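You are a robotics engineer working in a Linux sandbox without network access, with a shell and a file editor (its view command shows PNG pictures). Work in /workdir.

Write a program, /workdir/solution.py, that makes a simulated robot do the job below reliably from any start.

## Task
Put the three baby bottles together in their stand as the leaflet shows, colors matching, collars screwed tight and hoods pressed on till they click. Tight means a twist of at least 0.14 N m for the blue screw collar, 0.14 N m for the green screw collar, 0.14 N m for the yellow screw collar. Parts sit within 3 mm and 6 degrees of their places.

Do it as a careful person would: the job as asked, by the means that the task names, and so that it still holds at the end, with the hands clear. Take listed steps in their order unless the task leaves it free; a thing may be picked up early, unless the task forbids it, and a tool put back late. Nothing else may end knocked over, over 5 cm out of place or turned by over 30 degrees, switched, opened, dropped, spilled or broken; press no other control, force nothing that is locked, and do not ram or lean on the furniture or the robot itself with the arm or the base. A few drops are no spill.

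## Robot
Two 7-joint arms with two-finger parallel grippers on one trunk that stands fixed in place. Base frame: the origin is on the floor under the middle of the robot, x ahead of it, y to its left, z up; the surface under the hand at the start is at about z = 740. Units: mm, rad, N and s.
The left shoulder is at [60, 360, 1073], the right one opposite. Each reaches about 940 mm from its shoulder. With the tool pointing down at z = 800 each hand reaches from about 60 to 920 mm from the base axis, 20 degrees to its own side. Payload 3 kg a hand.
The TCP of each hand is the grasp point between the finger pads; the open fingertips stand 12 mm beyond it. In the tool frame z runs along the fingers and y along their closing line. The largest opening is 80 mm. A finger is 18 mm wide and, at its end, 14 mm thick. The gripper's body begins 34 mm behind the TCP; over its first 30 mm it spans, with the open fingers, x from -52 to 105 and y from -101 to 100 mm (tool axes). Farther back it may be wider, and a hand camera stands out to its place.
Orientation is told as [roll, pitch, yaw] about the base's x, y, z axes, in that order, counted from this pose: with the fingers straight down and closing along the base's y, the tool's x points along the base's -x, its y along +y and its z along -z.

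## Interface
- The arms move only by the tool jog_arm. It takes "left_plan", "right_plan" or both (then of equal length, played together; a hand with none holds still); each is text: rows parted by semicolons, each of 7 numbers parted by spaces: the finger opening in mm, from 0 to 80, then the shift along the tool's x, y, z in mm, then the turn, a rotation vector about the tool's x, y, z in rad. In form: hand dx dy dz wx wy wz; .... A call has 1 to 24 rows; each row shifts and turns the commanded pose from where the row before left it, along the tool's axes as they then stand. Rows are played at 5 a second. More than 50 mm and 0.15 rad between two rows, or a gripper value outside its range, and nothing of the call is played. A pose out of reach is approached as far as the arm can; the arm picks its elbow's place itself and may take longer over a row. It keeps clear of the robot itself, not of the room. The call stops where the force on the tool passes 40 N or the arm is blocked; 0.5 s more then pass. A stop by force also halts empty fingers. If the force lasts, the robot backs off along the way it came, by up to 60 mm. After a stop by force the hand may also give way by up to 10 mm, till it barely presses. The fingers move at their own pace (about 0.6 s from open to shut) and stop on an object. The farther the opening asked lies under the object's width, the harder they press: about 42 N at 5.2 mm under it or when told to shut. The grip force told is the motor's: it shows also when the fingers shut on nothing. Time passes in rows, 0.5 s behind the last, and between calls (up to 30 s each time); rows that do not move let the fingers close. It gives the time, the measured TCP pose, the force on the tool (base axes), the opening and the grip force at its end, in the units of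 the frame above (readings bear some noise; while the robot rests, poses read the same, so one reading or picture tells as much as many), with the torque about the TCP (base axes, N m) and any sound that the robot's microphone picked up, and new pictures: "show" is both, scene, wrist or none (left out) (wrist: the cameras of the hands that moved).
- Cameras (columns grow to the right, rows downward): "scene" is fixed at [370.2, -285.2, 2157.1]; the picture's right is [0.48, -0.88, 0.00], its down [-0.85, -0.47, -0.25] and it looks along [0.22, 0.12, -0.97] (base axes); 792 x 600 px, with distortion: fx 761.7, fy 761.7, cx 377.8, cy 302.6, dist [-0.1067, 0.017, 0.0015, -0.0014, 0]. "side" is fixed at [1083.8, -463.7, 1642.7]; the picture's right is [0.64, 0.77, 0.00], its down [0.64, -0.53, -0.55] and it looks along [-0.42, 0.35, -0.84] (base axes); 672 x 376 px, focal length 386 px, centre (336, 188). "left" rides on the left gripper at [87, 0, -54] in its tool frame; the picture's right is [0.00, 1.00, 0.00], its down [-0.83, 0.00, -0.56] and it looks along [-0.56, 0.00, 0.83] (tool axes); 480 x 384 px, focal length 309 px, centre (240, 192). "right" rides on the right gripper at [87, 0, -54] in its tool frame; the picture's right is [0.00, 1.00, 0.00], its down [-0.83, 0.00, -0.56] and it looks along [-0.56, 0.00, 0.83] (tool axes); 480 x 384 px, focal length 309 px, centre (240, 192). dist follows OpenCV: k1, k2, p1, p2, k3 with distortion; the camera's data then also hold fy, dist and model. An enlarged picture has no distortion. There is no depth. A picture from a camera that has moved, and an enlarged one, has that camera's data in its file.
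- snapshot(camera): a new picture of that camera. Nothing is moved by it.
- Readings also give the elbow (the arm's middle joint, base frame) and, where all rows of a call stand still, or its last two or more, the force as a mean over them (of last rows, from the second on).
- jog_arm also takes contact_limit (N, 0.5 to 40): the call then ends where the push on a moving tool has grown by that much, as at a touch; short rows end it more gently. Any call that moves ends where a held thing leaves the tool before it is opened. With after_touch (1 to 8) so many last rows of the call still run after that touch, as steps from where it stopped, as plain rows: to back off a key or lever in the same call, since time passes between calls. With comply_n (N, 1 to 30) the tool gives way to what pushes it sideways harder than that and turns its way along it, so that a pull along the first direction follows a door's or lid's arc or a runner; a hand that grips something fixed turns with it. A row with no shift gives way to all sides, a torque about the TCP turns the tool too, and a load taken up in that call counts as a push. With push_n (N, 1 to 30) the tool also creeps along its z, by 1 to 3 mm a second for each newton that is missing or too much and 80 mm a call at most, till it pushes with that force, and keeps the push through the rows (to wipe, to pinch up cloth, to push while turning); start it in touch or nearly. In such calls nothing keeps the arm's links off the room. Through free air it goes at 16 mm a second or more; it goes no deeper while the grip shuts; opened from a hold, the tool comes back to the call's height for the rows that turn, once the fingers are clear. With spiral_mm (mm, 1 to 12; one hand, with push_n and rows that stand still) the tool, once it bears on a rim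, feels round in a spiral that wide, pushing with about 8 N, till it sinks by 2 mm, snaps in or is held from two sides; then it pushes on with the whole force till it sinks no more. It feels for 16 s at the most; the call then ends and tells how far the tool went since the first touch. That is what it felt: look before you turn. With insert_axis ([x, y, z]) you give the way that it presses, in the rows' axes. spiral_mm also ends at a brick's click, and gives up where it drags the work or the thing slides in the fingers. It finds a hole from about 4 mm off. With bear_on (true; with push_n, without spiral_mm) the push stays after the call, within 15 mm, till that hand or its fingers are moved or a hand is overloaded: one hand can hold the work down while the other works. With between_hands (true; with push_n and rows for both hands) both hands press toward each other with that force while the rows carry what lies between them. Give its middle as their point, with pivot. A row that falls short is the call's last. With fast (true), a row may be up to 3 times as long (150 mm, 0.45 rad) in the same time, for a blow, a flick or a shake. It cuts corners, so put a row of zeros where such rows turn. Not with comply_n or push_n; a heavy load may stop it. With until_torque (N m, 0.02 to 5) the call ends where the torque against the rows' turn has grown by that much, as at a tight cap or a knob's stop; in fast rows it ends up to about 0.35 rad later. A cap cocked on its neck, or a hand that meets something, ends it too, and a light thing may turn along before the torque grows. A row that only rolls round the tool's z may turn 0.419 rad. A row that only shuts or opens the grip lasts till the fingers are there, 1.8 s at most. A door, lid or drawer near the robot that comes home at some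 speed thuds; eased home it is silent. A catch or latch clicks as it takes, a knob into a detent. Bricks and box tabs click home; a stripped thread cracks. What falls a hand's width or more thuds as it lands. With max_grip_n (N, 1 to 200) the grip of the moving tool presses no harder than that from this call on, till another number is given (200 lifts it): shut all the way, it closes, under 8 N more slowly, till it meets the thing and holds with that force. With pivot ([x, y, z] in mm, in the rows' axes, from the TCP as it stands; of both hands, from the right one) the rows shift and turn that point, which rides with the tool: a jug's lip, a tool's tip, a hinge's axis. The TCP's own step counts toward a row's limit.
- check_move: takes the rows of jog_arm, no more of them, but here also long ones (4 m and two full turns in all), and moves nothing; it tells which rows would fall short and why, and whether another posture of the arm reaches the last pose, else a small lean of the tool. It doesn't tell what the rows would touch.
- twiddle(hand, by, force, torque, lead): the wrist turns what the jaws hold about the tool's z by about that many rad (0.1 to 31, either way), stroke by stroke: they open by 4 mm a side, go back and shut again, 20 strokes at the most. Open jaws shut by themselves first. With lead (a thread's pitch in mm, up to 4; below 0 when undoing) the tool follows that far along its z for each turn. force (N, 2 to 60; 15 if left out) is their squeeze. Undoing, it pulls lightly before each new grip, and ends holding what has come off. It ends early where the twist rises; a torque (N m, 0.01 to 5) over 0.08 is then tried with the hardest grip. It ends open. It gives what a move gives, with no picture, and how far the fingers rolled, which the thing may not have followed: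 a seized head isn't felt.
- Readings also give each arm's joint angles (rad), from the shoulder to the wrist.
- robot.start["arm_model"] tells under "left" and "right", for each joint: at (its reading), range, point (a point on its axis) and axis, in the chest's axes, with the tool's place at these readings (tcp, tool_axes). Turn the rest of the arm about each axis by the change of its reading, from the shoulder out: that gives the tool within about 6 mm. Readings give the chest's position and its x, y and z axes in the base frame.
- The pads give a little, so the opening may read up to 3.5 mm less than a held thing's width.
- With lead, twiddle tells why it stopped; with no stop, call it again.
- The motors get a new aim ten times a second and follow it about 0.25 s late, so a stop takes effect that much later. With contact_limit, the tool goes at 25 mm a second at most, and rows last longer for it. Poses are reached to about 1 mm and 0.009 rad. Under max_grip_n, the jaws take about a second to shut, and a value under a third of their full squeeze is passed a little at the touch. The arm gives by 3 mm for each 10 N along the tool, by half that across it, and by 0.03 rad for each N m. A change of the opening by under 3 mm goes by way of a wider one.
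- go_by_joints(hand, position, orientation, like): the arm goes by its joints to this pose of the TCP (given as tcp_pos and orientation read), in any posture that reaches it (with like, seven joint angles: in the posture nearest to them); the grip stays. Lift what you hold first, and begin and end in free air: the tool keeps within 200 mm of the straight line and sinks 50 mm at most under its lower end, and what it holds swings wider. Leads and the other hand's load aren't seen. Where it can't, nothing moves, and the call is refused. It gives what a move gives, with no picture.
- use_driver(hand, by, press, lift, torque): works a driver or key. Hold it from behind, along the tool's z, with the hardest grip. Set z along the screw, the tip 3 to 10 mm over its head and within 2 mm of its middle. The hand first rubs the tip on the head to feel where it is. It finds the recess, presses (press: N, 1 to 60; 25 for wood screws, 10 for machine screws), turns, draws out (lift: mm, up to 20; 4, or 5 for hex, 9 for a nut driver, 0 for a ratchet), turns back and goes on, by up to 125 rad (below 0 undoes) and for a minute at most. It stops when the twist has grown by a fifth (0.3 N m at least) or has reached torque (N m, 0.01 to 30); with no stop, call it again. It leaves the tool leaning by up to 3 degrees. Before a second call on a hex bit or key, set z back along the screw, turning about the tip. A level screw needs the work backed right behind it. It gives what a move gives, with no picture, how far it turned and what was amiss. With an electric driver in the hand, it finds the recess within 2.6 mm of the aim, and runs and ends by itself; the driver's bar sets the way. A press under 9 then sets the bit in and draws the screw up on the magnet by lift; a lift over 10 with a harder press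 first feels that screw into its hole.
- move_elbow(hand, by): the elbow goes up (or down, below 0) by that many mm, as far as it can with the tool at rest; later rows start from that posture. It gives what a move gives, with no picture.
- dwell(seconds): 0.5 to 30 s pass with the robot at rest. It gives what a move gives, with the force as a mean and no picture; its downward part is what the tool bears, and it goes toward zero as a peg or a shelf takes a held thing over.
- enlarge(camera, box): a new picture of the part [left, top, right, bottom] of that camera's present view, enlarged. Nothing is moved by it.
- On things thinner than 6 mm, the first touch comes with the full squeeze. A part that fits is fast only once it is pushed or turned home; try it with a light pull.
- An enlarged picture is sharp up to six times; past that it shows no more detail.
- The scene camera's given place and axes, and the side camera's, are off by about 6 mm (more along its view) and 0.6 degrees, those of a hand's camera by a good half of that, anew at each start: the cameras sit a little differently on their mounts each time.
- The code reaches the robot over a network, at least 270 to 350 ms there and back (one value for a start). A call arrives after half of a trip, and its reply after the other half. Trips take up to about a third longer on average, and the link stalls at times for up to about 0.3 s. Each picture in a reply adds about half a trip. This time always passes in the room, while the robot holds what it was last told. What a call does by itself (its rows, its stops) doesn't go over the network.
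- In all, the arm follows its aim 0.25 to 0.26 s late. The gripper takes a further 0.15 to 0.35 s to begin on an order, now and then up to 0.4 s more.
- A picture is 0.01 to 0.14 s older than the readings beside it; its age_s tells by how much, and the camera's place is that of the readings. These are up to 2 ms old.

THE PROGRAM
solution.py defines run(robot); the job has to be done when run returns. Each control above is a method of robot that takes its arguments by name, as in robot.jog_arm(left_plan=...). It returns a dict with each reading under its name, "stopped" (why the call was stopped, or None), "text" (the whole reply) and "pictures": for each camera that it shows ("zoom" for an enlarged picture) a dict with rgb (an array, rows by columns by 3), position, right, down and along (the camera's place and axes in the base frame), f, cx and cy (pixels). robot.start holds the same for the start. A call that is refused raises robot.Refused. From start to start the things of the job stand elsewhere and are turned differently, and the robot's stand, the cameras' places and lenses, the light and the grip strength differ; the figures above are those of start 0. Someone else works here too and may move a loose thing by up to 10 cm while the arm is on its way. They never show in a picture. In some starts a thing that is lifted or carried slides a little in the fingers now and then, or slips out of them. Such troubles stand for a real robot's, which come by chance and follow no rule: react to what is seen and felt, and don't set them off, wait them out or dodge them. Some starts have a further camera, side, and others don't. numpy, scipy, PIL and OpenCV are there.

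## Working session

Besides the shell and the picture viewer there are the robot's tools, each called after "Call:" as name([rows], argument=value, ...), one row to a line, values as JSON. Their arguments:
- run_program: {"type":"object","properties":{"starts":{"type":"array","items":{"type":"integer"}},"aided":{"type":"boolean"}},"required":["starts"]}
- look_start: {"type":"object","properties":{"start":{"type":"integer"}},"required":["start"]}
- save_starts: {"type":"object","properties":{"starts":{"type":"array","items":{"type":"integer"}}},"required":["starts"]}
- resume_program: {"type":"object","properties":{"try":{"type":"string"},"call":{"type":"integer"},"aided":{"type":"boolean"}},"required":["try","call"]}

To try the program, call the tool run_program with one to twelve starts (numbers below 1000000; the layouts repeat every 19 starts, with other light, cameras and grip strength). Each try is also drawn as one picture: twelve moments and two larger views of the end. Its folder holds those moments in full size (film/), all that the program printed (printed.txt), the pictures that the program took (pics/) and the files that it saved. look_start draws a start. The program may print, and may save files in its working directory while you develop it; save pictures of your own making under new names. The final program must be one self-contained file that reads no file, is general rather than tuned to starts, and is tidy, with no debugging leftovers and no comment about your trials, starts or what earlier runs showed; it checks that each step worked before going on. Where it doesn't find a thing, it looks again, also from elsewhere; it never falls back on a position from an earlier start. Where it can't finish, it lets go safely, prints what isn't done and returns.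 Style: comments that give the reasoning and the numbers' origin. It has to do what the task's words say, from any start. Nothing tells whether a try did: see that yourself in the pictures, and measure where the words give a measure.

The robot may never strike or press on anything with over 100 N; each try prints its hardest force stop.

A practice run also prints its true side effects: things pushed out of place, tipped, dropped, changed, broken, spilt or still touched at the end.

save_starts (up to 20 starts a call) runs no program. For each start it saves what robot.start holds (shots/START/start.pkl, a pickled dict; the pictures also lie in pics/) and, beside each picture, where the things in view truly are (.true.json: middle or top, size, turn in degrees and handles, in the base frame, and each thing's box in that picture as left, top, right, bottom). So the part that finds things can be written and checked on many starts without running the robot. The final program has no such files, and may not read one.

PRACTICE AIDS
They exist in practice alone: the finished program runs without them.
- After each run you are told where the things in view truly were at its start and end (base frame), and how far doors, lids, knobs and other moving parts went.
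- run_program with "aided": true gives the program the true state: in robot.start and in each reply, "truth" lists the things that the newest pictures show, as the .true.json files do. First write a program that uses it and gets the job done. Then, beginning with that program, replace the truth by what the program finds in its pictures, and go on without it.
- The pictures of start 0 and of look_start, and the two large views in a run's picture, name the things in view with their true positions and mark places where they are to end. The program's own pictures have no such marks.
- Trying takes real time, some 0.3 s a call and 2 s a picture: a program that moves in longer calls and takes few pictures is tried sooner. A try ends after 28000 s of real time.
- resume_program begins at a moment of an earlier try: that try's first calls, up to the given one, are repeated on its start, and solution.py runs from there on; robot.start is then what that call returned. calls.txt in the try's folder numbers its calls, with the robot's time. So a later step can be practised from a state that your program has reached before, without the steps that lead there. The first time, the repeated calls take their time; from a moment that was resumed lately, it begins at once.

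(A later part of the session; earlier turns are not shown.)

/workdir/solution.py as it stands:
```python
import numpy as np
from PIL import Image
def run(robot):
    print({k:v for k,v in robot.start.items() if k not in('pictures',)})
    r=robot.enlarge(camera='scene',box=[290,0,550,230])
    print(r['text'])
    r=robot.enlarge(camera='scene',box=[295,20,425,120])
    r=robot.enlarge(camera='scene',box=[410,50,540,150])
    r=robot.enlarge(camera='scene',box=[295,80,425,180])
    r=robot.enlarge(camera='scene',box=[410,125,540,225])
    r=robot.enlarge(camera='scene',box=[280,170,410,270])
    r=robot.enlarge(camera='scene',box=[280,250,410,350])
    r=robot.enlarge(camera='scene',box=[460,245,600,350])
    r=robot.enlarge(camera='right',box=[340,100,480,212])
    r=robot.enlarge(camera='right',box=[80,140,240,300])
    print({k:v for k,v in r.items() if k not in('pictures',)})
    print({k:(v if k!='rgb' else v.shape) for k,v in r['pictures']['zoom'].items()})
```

View /workdir/dev/m0.png

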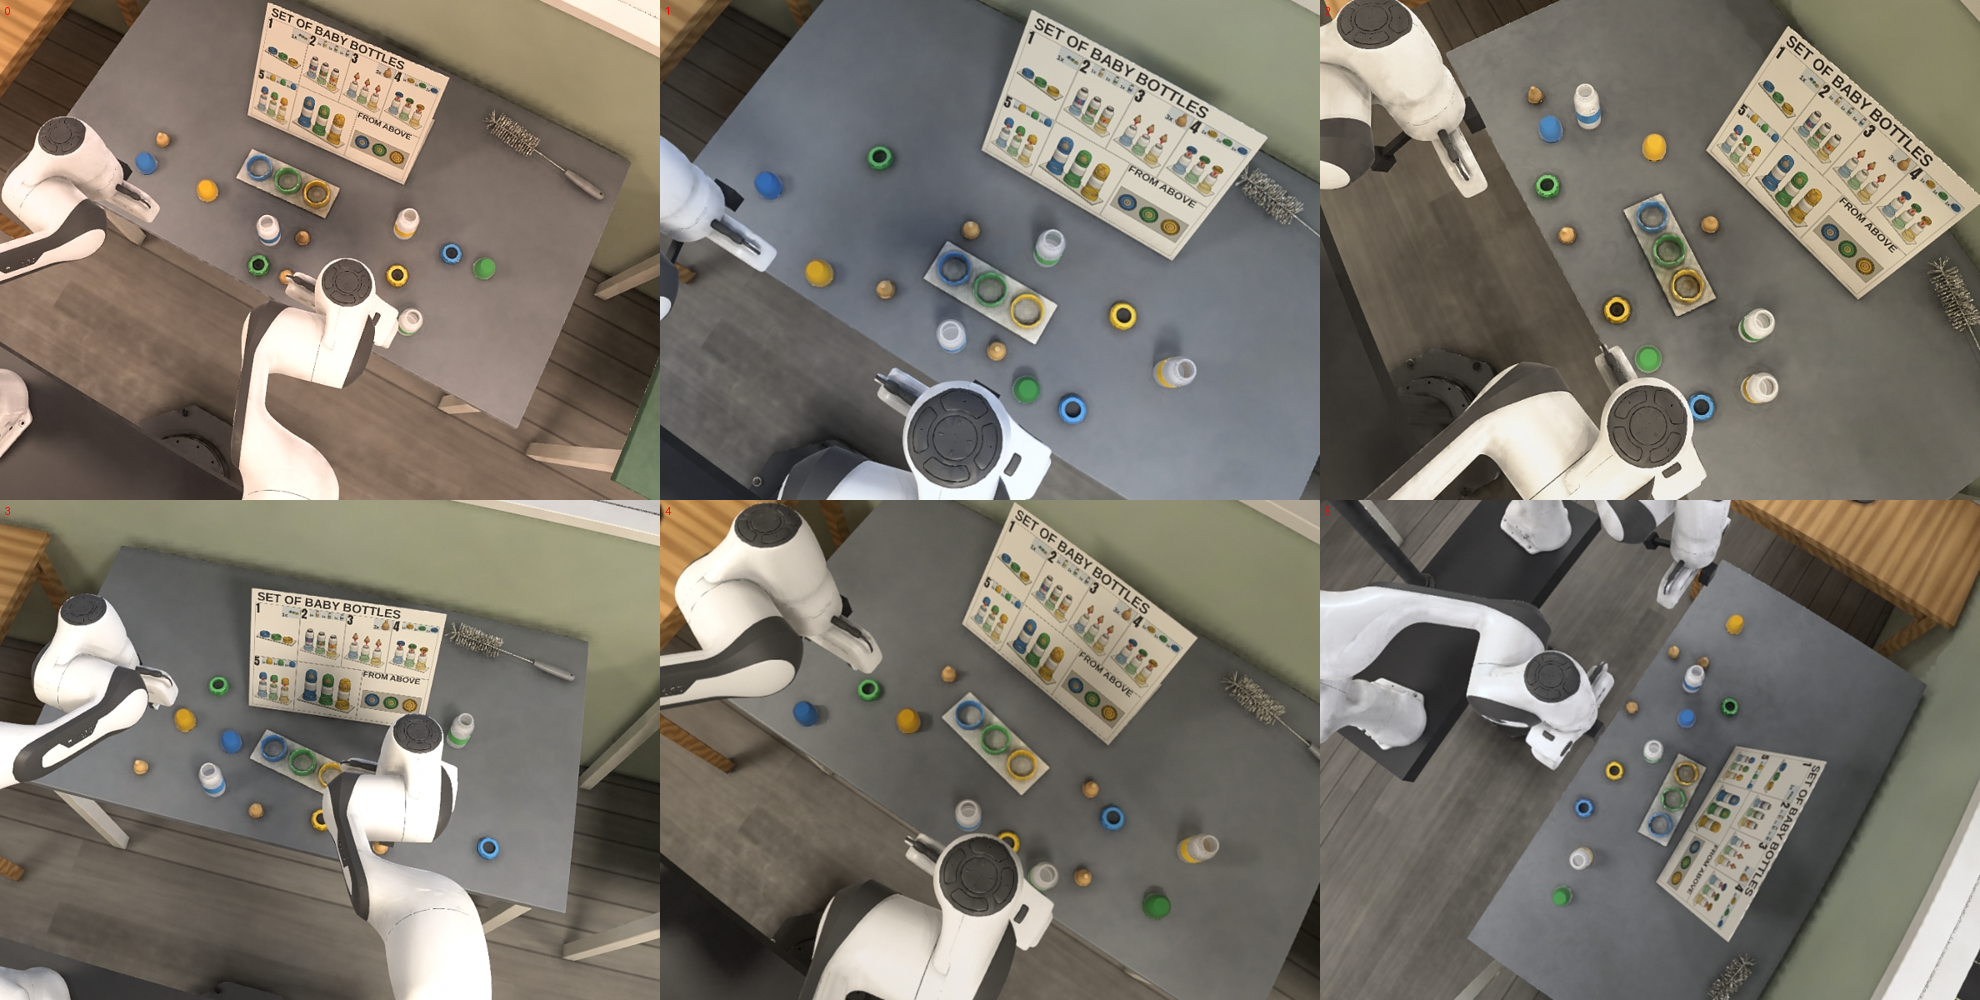

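View /workdir/dev/m6.png

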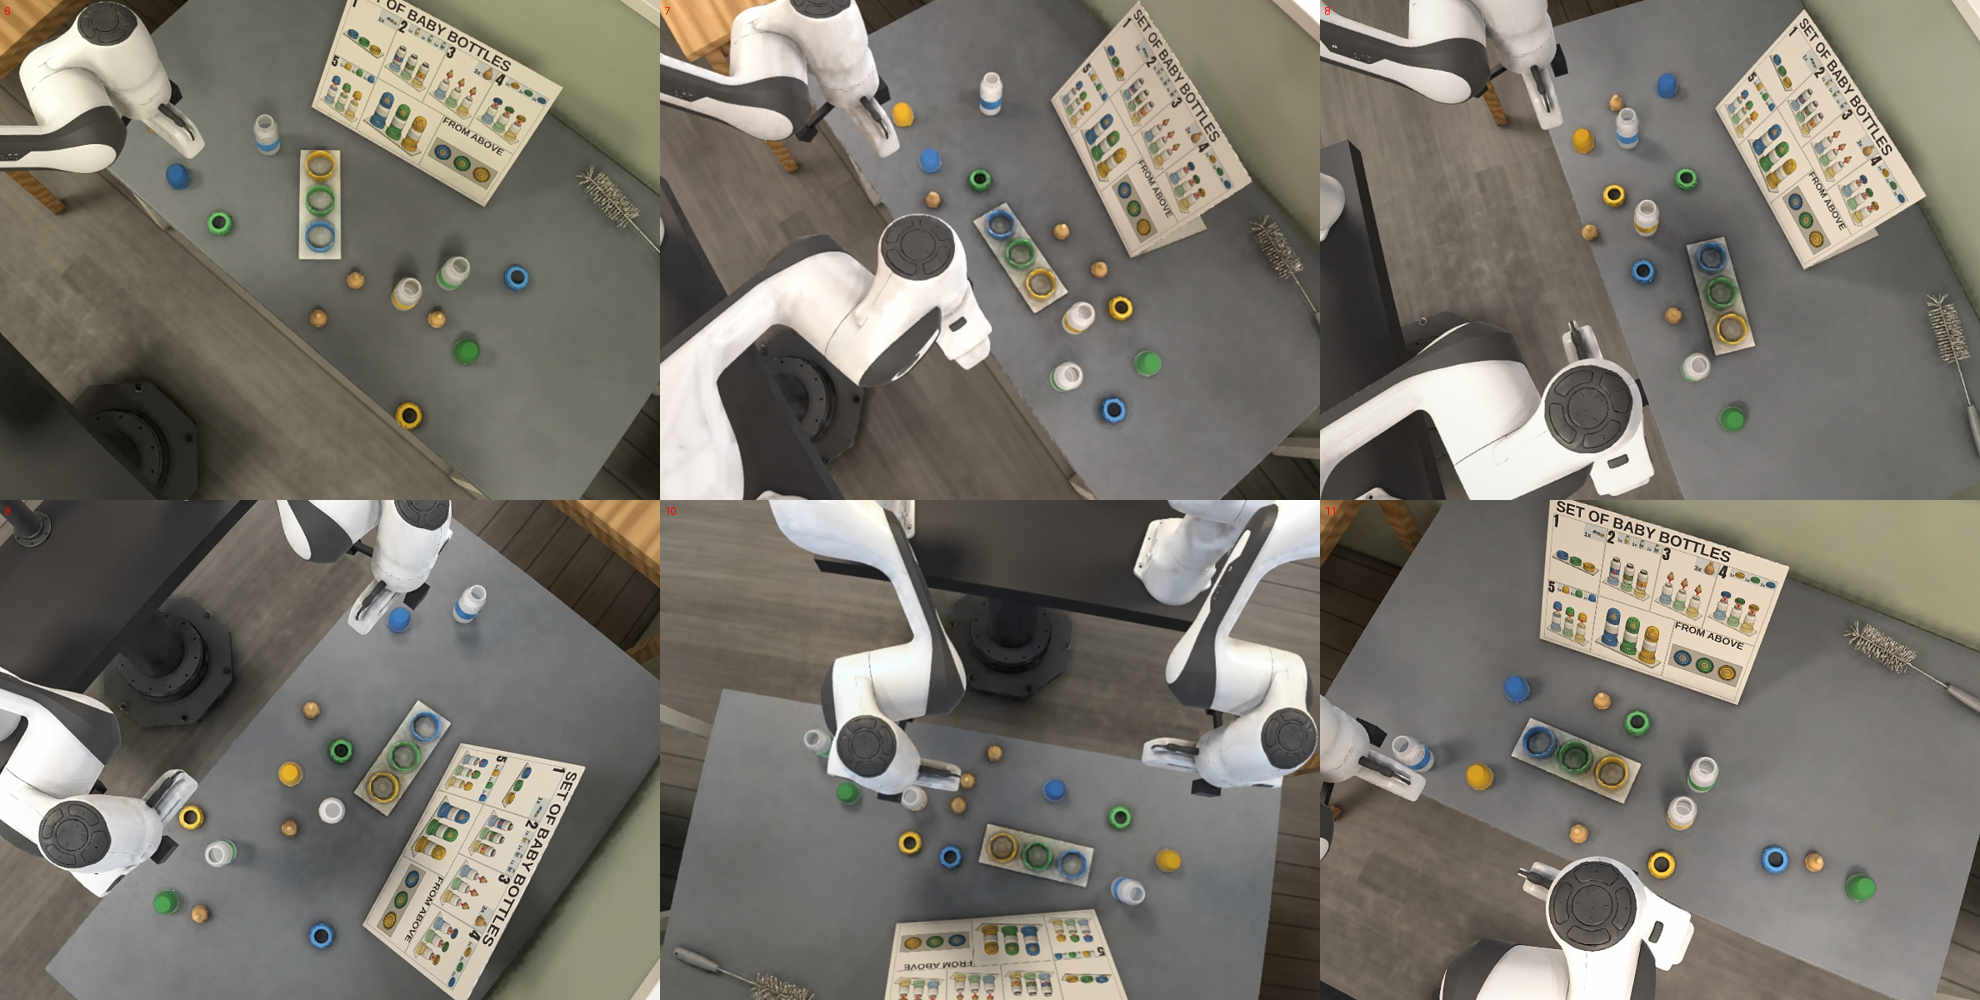

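View /workdir/dev/m12.png

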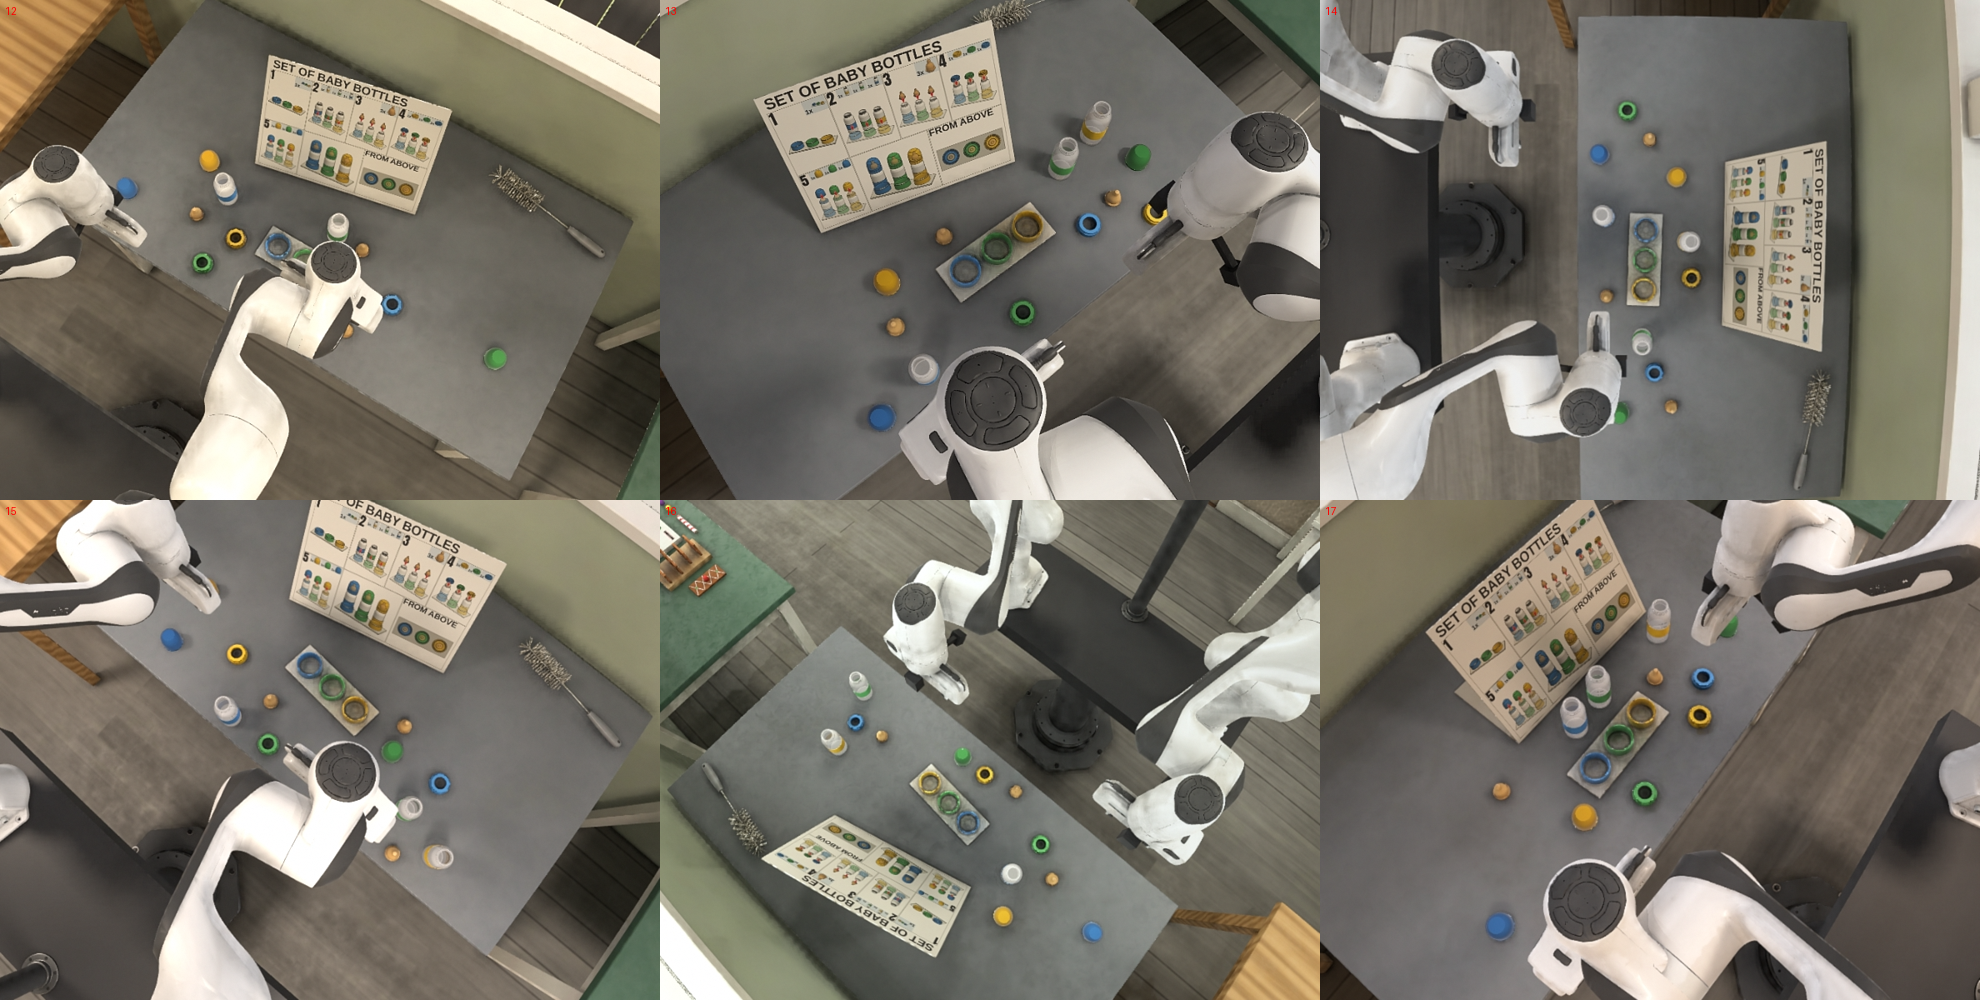

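```bash
cd /workdir; grep leaflet dev/truth.txt; python3 -c "import matplotlib; print(matplotlib.__version__)"; python3 -c "import cv2,scipy,numpy; print(cv2.__version__,scipy.__version__,numpy.__version__)"; pip list 2>/dev/null; cat > dev/lay.py <<'E'
import json,glob,numpy as np,cv2
def truth(s):
    T={}
    for f in glob.glob(f'/workdir/shots/{s}/pics/*.true.json'):
        for t in json.load(open(f))['things']:
            T[(t['name'],tuple(t['centre']))]=t
    return list(T.values())
if __name__=='__main__':
    W=np.full((5*260,4*500,3),255,np.uint8)
    for s in range(19):
        ox,oy=s%4*500,s//4*260
        P=lambda x,y:(int(ox+250-y*.4),int(oy+250-(x-500)*.4))
        cv2.rectangle(W,(ox,oy),(ox+499,oy+259),(0,0,0))
        cv2.putText(W,str(s),(ox+5,oy+20),0,.6,(0,0,0))
        for x in (600,700,800,900,1000): cv2.line(W,P(x,600),P(x,-600),(220,220,220))
        cv2.line(W,P(500,0),P(1100,0),(220,220,220))
        TT=truth(s)
        for t in TT:
            n=t['name'];x,y,_=t['centre']
            col=(200,100,0) if 'blue' in n else (0,160,0) if 'green' in n else (0,200,230) if 'yellow' in n else (80,130,200)
            if 'stand' in n or 'leaflet' in n:
                a=np.radians(t['yaw']);u=np.array([np.cos(a),np.sin(a)]);v=np.array([-u[1],u[0]])
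                c=[P(*(np.array([x,y])+i*u*t['size'][0]/2+j*v*t['size'][1]/2)) for i,j in((1,1),(1,-1),(-1,-1),(-1,1))]
                cv2.polylines(W,[np.array(c)],True,(0,0,0))
            else:
                cv2.circle(W,P(x,y),int(t['size'][0]*.2),col,-1)
                cv2.putText(W,'B' if 'baby' in n else 'H' if 'hood' in n else 'C' if 'collar' in n else '',np.array(P(x,y))+[-5,5],0,.45,(0,0,0))
        pts=np.array([t['centre'][:2] for t in TT if 'stand' not in t['name'] and 'leaf' not in t['name']])
        d=np.linalg.norm(pts[:,None]-pts[None],axis=2)+np.eye(len(pts))*1e3
        print(s,len(pts),d.min().round(),pts.min(0),pts.max(0), max(min(np.hypot(p[0]-60,p[1]-360),np.hypot(p[0]-60,p[1]+360)) for p in pts).round())
    cv2.imwrite('/workdir/dev/lay.png',W)
E
python3 dev/lay.py
```

```text
    leaflet [938.0, -76.0, 873.0] [420.0, 193.0, 265.0] -85.0 0 [740.0, 1005.0]
    leaflet [990.0, 97.0, 873.0] [420.0, 193.0, 265.0] -76.0 0 [740.0, 1005.0]
    leaflet [951.0, -67.0, 873.0] [420.0, 193.0, 265.0] -92.0 0 [740.0, 1005.0]
4.12.0 1.16.1 2.3.5
0 12 70.0 [ 610. -460.] [849. 362.] 795.0
1 12 80.0 [ 561. -469.] [811. 347.] 789.0
2 12 84.0 [ 601. -332.] [854. 404.] 862.0
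3 12 113.0 [ 558. -490.] [859. 322.] 811.0
4 12 72.0 [ 561. -561.] [820. 253.] 820.0
5 12 71.0 [ 587. -494.] [812. 392.] 775.0
6 12 75.0 [ 580. -495.] [926. 295.] 875.0
7 12 89.0 [ 643. -524.] [893. 256.] 856.0
8 12 93.0 [ 619. -379.] [902. 350.] 842.0
9 12 70.0 [ 545. -406.] [896. 451.] 842.0
10 12 57.0 [ 553. -356.] [793. 420.] 795.0
11 12 72.0 [ 611. -586.] [864. 261.] 876.0
12 12 72.0 [ 572. -673.] [803. 301.] 767.0
13 12 79.0 [ 569. -342.] [788. 376.] 779.0
14 12 93.0 [ 619. -469.] [853. 312.] 851.0
15 12 69.0 [ 551. -498.] [796. 324.] 742.0
16 12 80.0 [ 560. -446.] [834. 474.] 779.0
17 12 83.0 [ 577. -351.] [820. 437.] 804.0
18 12 82.0 [ 607. -389.] [887. 409.] 858.0Traceback (most recent call last):
  File "<string>", line 1, in <module>
    import matplotlib; print(matplotlib.__version__)
    ^^^^^^^^^^^^^^^^^
ModuleNotFoundError: No module named 'matplotlib'
```

View /workdir/dev/lay.png

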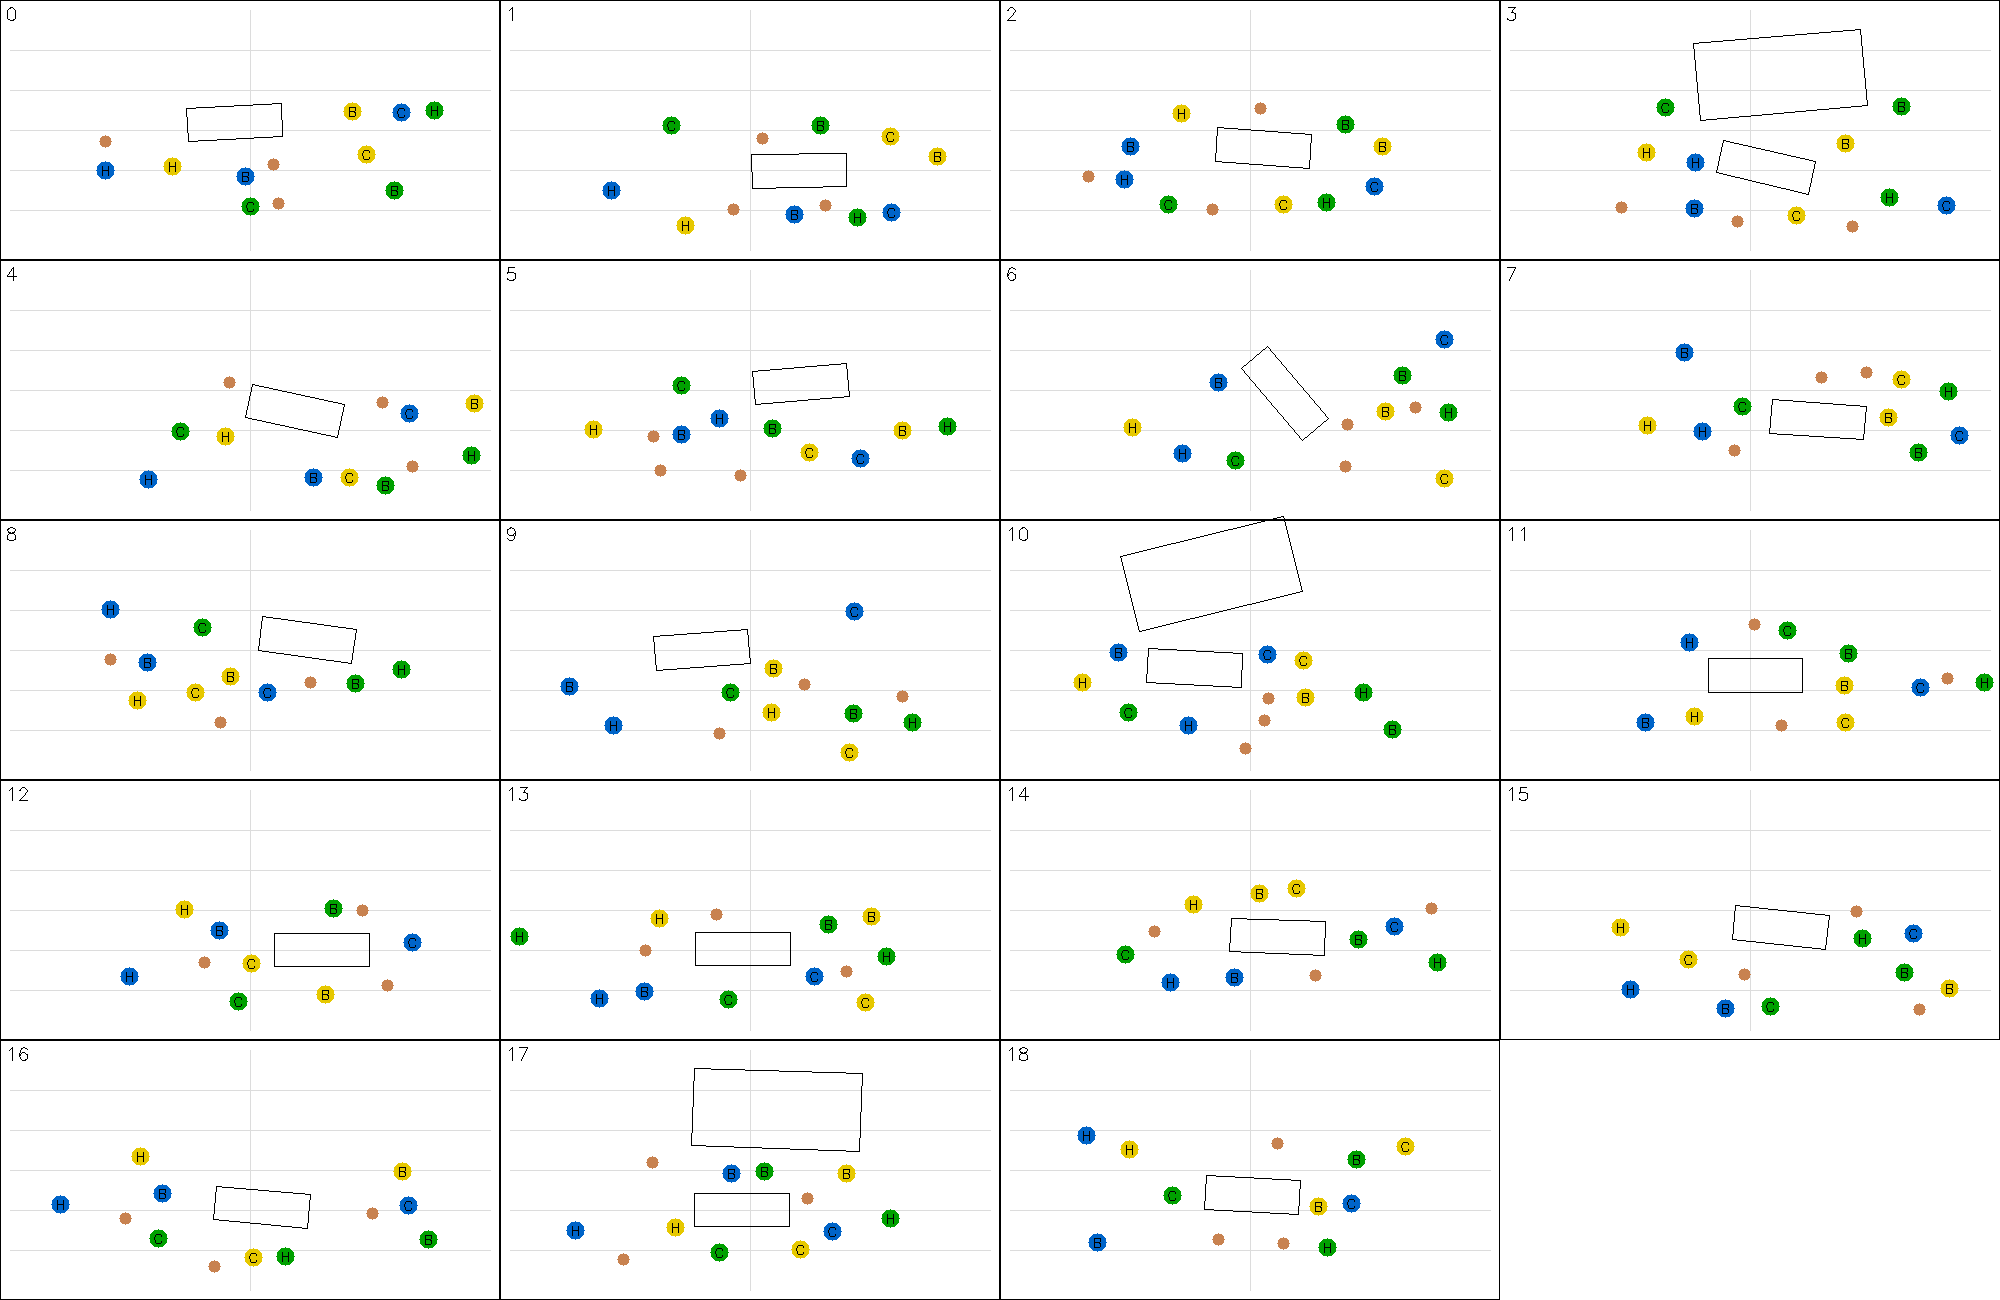

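```bash
cd /workdir; cat > dev/lib.py <<'E'
import numpy as np, cv2, os, pickle
from scipy.spatial.transform import Rotation as Rot
R0=np.diag([-1.,1.,-1.])
def Rof(o): return Rot.from_euler('xyz',o).as_matrix()@R0
def Rtool(yaw=0.,tilt=0.):
    # tilt>0: fingers point outward (along yaw direction)
    return Rot.from_euler('xyz',[0,-tilt,yaw]).as_matrix()@R0
class Bot:
    def __init__(s,robot):
        s.r=robot; s.last=dict(robot.start); s.w={h:min(80,s.last[h+'_width']) for h in('left','right')}; s.truth=robot.start.get('truth')
    def upd(s,r,tag=''):
        s.last.update(r); s.res=r
        if r.get('truth'): s.truth=r['truth']
        return r
    def pos(s,h): return np.array(s.last[h+'_tcp_pos'])
    def R(s,h): return Rof(s.last[h+'_orientation'])
    def rep(s,h,tag=''):
        r=s.res
        extra=[l for l in r['text'].split('\n') if not l.startswith(('left_','right_','chest','clock'))]
        L=s.last
        print(f"{tag} t={L['clock']} {h} p={L[h+'_tcp_pos']} o={L[h+'_orientation']} F={L[h+'_contact_force']} T={L[h+'_torque']} w={L[h+'_width']} g={L[h+'_gripper_force']} stop={r['stopped']} {extra}")
    def jog(s,h,rows,tag='',**kw):
        plan='; '.join(' '.join(f'{v:.5f}' for v in r) for r in rows)
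        r=s.upd(s.r.jog_arm(**{h+'_plan':plan},**kw)); s.w[h]=rows[-1][0]; s.rep(h,tag); return r
    def rows(s,h,p,R=None,w=None,step=40,astep=.12):
        p0,Rc=s.pos(h),s.R(h)
        if R is None: R=Rc
        if w is None: w=s.w[h]
        rv=Rot.from_matrix(Rc.T@R).as_rotvec(); d=np.array(p,float)-p0
        n=max(1,int(np.ceil(max(np.linalg.norm(d)/step,np.linalg.norm(rv)/astep))))
        rows=[]
        for i in range(n):
            rows.append([w,*(Rc.T@d/n),*(rv/n)]); Rc=Rc@Rot.from_rotvec(rv/n).as_matrix()
        return rows
    def go(s,h,p,R=None,w=None,step=40,astep=.12,tag='go',**kw):
        rows=s.rows(h,p,R,w,step,astep)
        while rows:
            r=s.jog(h,rows[:24],tag=f'{tag}->{np.round(p,1)}',**kw); rows=rows[24:]
            if r['stopped']: break
        return r
    def grip(s,h,w,**kw): return s.jog(h,[[w,0,0,0,0,0,0]],tag='grip',**kw)
    def things(s,name):
        return [t for t in s.truth if name in t['name']]
    def look(s,cam='scene',pr=None):
        r=s.upd(s.r.snapshot(camera=cam))
        if pr:
            for t in r['truth']:
                if any(k in t['name'] for k in pr): print('   TRUTH',t['name'],t['centre'],t['yaw'],t['tilt'],t['foot_top_z'],{k:v for k,v in t.items() if k not in('name','centre','yaw','tilt','foot_top_z','size')})
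        return r
E
cat > dev/mk.sh <<'E'
#!/bin/bash
cat /workdir/dev/lib.py "$1" > /workdir/solution.py
E
chmod +x dev/mk.sh; grep -A14 '^13 ' dev/truth.txt
cat > dev/e1.py <<'E'
def run(robot):
    print(os.getcwd(), os.listdir('.'), os.path.exists('/workdir/dev/lib.py'))
    b=Bot(robot); h='right'
    b.go('left',[400,450,1050])
    bot=b.things('yellow baby')[0]['centre']; st=b.things('stand')[0]
    a=np.radians(st['yaw']); u=np.array([np.cos(a),np.sin(a),0]); ring=np.array(st['centre'])+74*u
    b.go(h,[bot[0],bot[1],900],Rtool(),show='wrist')
    b.go(h,[bot[0],bot[1],825],step=25,show='wrist')
    b.grip(h,0,max_grip_n=20)
    b.go(h,[bot[0],bot[1],950],show='wrist')
    b.upd(robot.dwell(seconds=1)); b.rep(h)
    b.go(h,[ring[0],ring[1],950],show='both')
    b.go(h,[ring[0],ring[1],865],show='wrist')
    b.look('scene',['yellow baby','stand'])
    b.go(h,[ring[0],ring[1],820],step=4,contact_limit=5)
    b.look('scene',['yellow baby','stand'])
    b.jog(h,[[0,0,0,0,0,0,0]]*5,push_n=15)
    b.look('scene',['yellow baby','stand'])
    b.jog(h,[[0,0,0,0,0,0,.05]]*4)
    b.look('scene',['yellow baby','stand'])
    b.jog(h,[[0,0,0,0,0,0,-.05]]*4)
    b.look('scene',['yellow baby','stand'])
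    b.grip(h,70)
    b.go(h,[ring[0]-30,ring[1],950],show='both')
    b.look('scene',['yellow baby','stand'])
E
dev/mk.sh dev/e1.py
```

```text
13 ['scene', 'right', 'left', 'side'] [485.2, 228.6, 1070.9] [508.2, -133.6, 1021.2] [-0.1, 0.1, 1072.9] [ 487.   248.5 1737. ] [0.0, 0.0, 0.0]
    baby bottle stand [703.0, 18.0, 754.0] [236.0, 84.0, 28.0] -90.0 0 [740.0, 768.0]
    blue baby bottle [597.0, 264.0, 794.0] [49.0, 49.0, 108.0] -10.0 0 [740.0, 848.0]
    blue bottle hood [579.0, 376.0, 762.0] [49.0, 49.0, 44.0] 118.0 0 [740.0, 784.0]
    blue screw collar [633.0, -162.0, 748.0] [48.0, 48.0, 16.0] 129.0 0 [740.0, 756.0]
    bottle nipple [647.0, -240.0, 761.0] [34.0, 34.0, 42.0] -83.0 0 [740.0, 782.0]
    bottle nipple [699.0, 262.0, 761.0] [34.0, 34.0, 42.0] -39.0 0 [740.0, 782.0]
    bottle nipple [788.0, 83.0, 761.0] [34.0, 34.0, 42.0] -93.0 0 [740.0, 782.0]
    green baby bottle [763.0, -196.0, 794.0] [49.0, 49.0, 108.0] 87.0 0 [740.0, 848.0]
    green bottle hood [683.0, -342.0, 762.0] [49.0, 49.0, 44.0] -9.0 0 [740.0, 784.0]
    green screw collar [576.0, 55.0, 748.0] [48.0, 48.0, 16.0] 15.0 0 [740.0, 756.0]
    yellow baby bottle [785.0, -303.0, 794.0] [49.0, 49.0, 108.0] 6.0 0 [740.0, 848.0]
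    yellow bottle hood [779.0, 226.0, 762.0] [49.0, 49.0, 44.0] -123.0 0 [740.0, 784.0]
    yellow screw collar [569.0, -288.0, 748.0] [48.0, 48.0, 16.0] 99.0 0 [740.0, 756.0]
14 ['scene', 'right', 'left', 'side'] [471.6, 222.7, 988.8] [643.6, -255.4, 977.6] [-0.1, 0.1, 1073.1] [ 723.2  -13.6 1821.5] [0.0, 0.0, 0.0]
```

Call:
run_program(starts=[13], aided=true)

```text
start 13: the program ran to its end; ended at 31 s after 20 calls; force stops 0; side effects: none; picture: runs/003_start13/film.png
truly, at the start (base frame, mm): baby bottle stand middle [703.0, 18.0, 754.0], turned -90.0 degrees; blue baby bottle middle [597.0, 264.0, 794.0], turned -10.0 degrees; bottle nipple middle [699.0, 262.0, 761.0], turned -39.0 degrees; green baby bottle middle [763.0, -196.0, 794.0], turned 87.0 degrees; bottle nipple middle [647.0, -240.0, 761.0], turned -83.0 degrees; yellow baby bottle middle [785.0, -303.0, 794.0], turned 6.0 degrees; bottle nipple middle [788.0, 83.0, 761.0], turned -93.0 degrees; blue screw collar middle [633.0, -162.0, 748.0], turned 129.0 degrees; blue bottle hood middle [579.0, 376.0, 762.0], turned 118.0 degrees; green screw collar middle [576.0, 55.0, 748.0], turned 15.0 degrees; green bottle hood middle [683.0, -342.0, 762.0], turned -9.0 degrees; yellow screw collar middle [569.0, -288.0, 748.0], turned 99.0 degrees; yellow bottle hood middle [779.0, 226.0, 762.0], turned -123.0 degrees
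truly, at the end (base frame, mm): baby bottle stand middle [704.0, 18.0, 754.0], turned -90.0 degrees; blue baby bottle middle [597.0, 264.0, 794.0], turned -10.0 degrees; bottle nipple middle [699.0, 262.0, 761.0], turned -39.0 degrees; green baby bottle middle [763.0, -196.0, 794.0], turned 87.0 degrees; bottle nipple middle [647.0, -240.0, 761.0], turned -83.0 degrees; yellow baby bottle middle [703.0, -59.0, 800.0], turned 12.0 degrees; bottle nipple middle [788.0, 83.0, 761.0], turned -93.0 degrees; blue screw collar middle [633.0, -162.0, 748.0], turned 129.0 degrees; blue bottle hood middle [579.0, 376.0, 762.0], turned 118.0 degrees; green screw collar middle [576.0, 55.0, 748.0], turned 15.0 degrees; green bottle hood middle [683.0, -342.0, 762.0], turned -9.0 degrees; yellow screw collar middle [569.0, -288.0, 748.0], turned 99.0 degrees; yellow bottle hood middle [779.0, 226.0, 762.0], turned -123.0 degrees; leaflet middle [980.0, 45.0, 873.0], turned -105.0 degrees
one ["right joints allow a turn about the tool's z of: [1.92, -4.538]"]
   TRUTH baby bottle stand [703.0, 18.0, 754.0] -90.0 0 [740.0, 768.0] {}
   TRUTH yellow baby bottle [704.0, -57.0, 837.0] 7.0 1 [782.0, 891.0] {}
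go->[703. -56. 820.] t=19.6 right p=[703.8, -57.7, 845.0] o=[0.0, 0.0, 0.0] F=[0.7, 1.2, 0.0] T=[0.03, -0.02, 0.0] w=48.5 g=19.8 stop=stopped in row 8 (right hand): the force on the tool changed by as much as was asked; the commanded pose now lies on the row's line, as far along as the tool got ["right joints allow a turn about the tool's z of: [1.92, -4.538]", "stopped in row 8 (right hand): the force on the tool changed by as much as was asked; the commanded pose now lies on the row's line, as far along as the tool got"]
   TRUTH baby bottle stand [703.0, 18.0, 754.0] -90.0 0 [740.0, 768.0] {}
   TRUTH yellow baby bottle [704.0, -58.0, 816.0] 7.0 1 [762.0, 871.0] {}
 t=22.0 right p=[704.5, -58.0, 829.0] o=[0.002, -0.004, -0.002] F=[-2.5, -1.3, 10.7] T=[0.01, 0.09, -0.07] w=48.5 g=20.2 stop=None ["right joints allow a turn about the tool's z of: [1.92, -4.538]"]
   TRUTH baby bottle stand [703.0, 18.0, 754.0] -90.0 0 [740.0, 768.0] {}
   TRUTH yellow baby bottle [704.0, -58.0, 801.0] 7.0 2 [746.0, 855.0] {}
 t=24.1 right p=[704.9, -58.5, 827.6] o=[0.002, -0.001, -0.197] F=[0.0, 0.7, 8.1] T=[-0.08, 0.0, 0.09] w=47.8 g=17.9 stop=None ["right joints allow a turn about the tool's z of: [1.745, -4.712]"]
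   TRUTH baby bottle stand [703.0, 18.0, 754.0] -90.0 0 [740.0, 768.0] {}
   TRUTH yellow baby bottle [703.0, -58.0, 800.0] 0.0 1 [746.0, 854.0] {}
 t=26.3 right p=[704.8, -59.0, 827.8] o=[-0.002, -0.003, -0.006] F=[-1.5, -0.5, 9.5] T=[-0.1, -0.03, -0.09] w=47.8 g=17.6 stop=None ["right joints allow a turn about the tool's z of: [1.92, -4.538]"]
   TRUTH baby bottle stand [703.0, 18.0, 754.0] -90.0 0 [740.0, 768.0] {}
   TRUTH yellow baby bottle [704.0, -59.0, 800.0] 11.0 1 [746.0, 855.0] {}
grip t=28.7 right p=[704.8, -59.1, 827.8] o=[0.0, -0.003, -0.001] F=[-0.2, -0.2, 0.1] T=[0.04, -0.02, -0.02] w=70.0 g=0.0 stop=None ["right joints allow a turn about the tool's z of: [1.92, -4.538]"]
go->[673. -56. 950.] t=30.4 right p=[675.0, -56.3, 946.9] o=[0.0, -0.003, -0.001] F=[0.4, -0.4, 0.9] T=[0.05, -0.03, 0.0] w=70.0 g=0.1 stop=None ["right joints allow a turn about the tool's z of: [1.745, -4.538]"]
   TRUTH baby bottle stand [704.0, 18.0, 754.0] -90.0 0 [740.0, 768.0] {}
   TRUTH yellow baby bottle [703.0, -59.0, 800.0] 12.0 0 [746.0, 854.0] {}
```

```bash
cd /workdir; cut -c1-330 runs/003_start13/printed.txt | head -16; ls runs/003_start13/pics
```

```text
/workdir/runs/003_start13 ['.link', 'solution.py', 'printed.txt', 'pics'] True
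go->[ 400  450 1050] t=2.0 left p=[401.3, 449.2, 1051.0] o=[-0.003, -0.002, -0.002] F=[-0.1, -0.4, 0.7] T=[0.02, 0.0, -0.01] w=80.2 g=0.0 stop=None ["left joints allow a turn about the tool's z of: [4.363, -3.316]"]
go->[ 785. -303.  900.] t=4.6 right p=[785.8, -305.7, 901.1] o=[0.002, 0.002, 0.002] F=[-0.3, 0.1, 0.4] T=[-0.04, 0.0, 0.0] w=79.7 g=0.1 stop=None ["right joints allow a turn about the tool's z of: [2.269, -4.014]"]
go->[ 785. -303.  825.] t=6.4 right p=[784.2, -300.0, 823.0] o=[0.0, 0.0, 0.0] F=[0.0, -0.4, 0.0] T=[0.0, 0.01, 0.01] w=79.7 g=0.1 stop=None ["right joints allow a turn about the tool's z of: [2.269, -4.014]"]
grip t=9.0 right p=[784.1, -300.3, 823.0] o=[0.0, 0.0, 0.0] F=[0.4, 0.2, -0.5] T=[0.0, 0.05, -0.04] w=48.5 g=20.5 stop=None ["right joints allow a turn about the tool's z of: [2.269, -4.014]"]
go->[ 785. -303.  950.] t=10.7 right p=[784.8, -303.2, 953.7] o=[0.0, 0.002, 0.0] F=[-0.3, -1.0, -0.6] T=[0.01, 0.01, 0.01] w=48.5 g=20.3 stop=None ["right joints allow a turn about the tool's z of: [2.269, -4.014]"]
 t=12.7 right p=[784.9, -303.0, 953.7] o=[0.0, 0.0, 0.0] F=[0.5, -0.4, -0.3] T=[0.03, 0.01, 0.0] w=48.5 g=20.3 stop=None []
go->[703. -56. 950.] t=14.9 right p=[701.7, -54.0, 946.6] o=[-0.002, 0.0, 0.0] F=[-0.1, -0.4, -1.1] T=[0.06, -0.03, 0.01] w=48.5 g=19.7 stop=None ["right joints allow a turn about the tool's z of: [1.745, -4.363]"]
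go->[703. -56. 865.] t=16.6 right p=[704.0, -56.0, 865.8] o=[0.0, -0.002, 0.0] F=[0.3, 1.3, -0.5] T=[-0.01, -0.05, -0.02] w=48.5 g=20.1 stop=None ["right joints allow a turn about the tool's z of: [1.92, -4.538]"]
   TRUTH baby bottle stand [703.0, 18.0, 754.0] -90.0 0 [740.0, 768.0] {}
   TRUTH yellow baby bottle [704.0, -57.0, 837.0] 7.0 1 [782.0, 891.0] {}
go->[703. -56. 820.] t=19.6 right p=[703.8, -57.7, 845.0] o=[0.0, 0.0, 0.0] F=[0.7, 1.2, 0.0] T=[0.03, -0.02, 0.0] w=48.5 g=19.8 stop=stopped in row 8 (right hand): the force on the tool changed by as much as was asked; the commanded pose now lies on the row's line, as far along as the tool got ["right joints allow a turn about 
   TRUTH baby bottle stand [703.0, 18.0, 754.0] -90.0 0 [740.0, 768.0] {}
   TRUTH yellow baby bottle [704.0, -58.0, 816.0] 7.0 1 [762.0, 871.0] {}
 t=22.0 right p=[704.5, -58.0, 829.0] o=[0.002, -0.004, -0.002] F=[-2.5, -1.3, 10.7] T=[0.01, 0.09, -0.07] w=48.5 g=20.2 stop=None ["right joints allow a turn about the tool's z of: [1.92, -4.538]"]
   TRUTH baby bottle stand [703.0, 18.0, 754.0] -90.0 0 [740.0, 768.0] {}
000_left.json
000_left.png
000_right.json
000_right.png
000_scene.json
000_scene.png
000_side.json
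000_side.png
002_right.json
002_right.png
003_right.json
003_right.png
006_right.json
006_right.png
009_right.json
009_right.png
009_scene.json
009_scene.png
010_right.json
010_right.png
011_scene.json
011_scene.png
013_scene.json
013_scene.png
015_scene.json
015_scene.png
017_scene.json
017_scene.png
019_scene.json
019_scene.png
021_right.json
021_right.png
021_scene.json
021_scene.png
022_scene.json
022_scene.png
```

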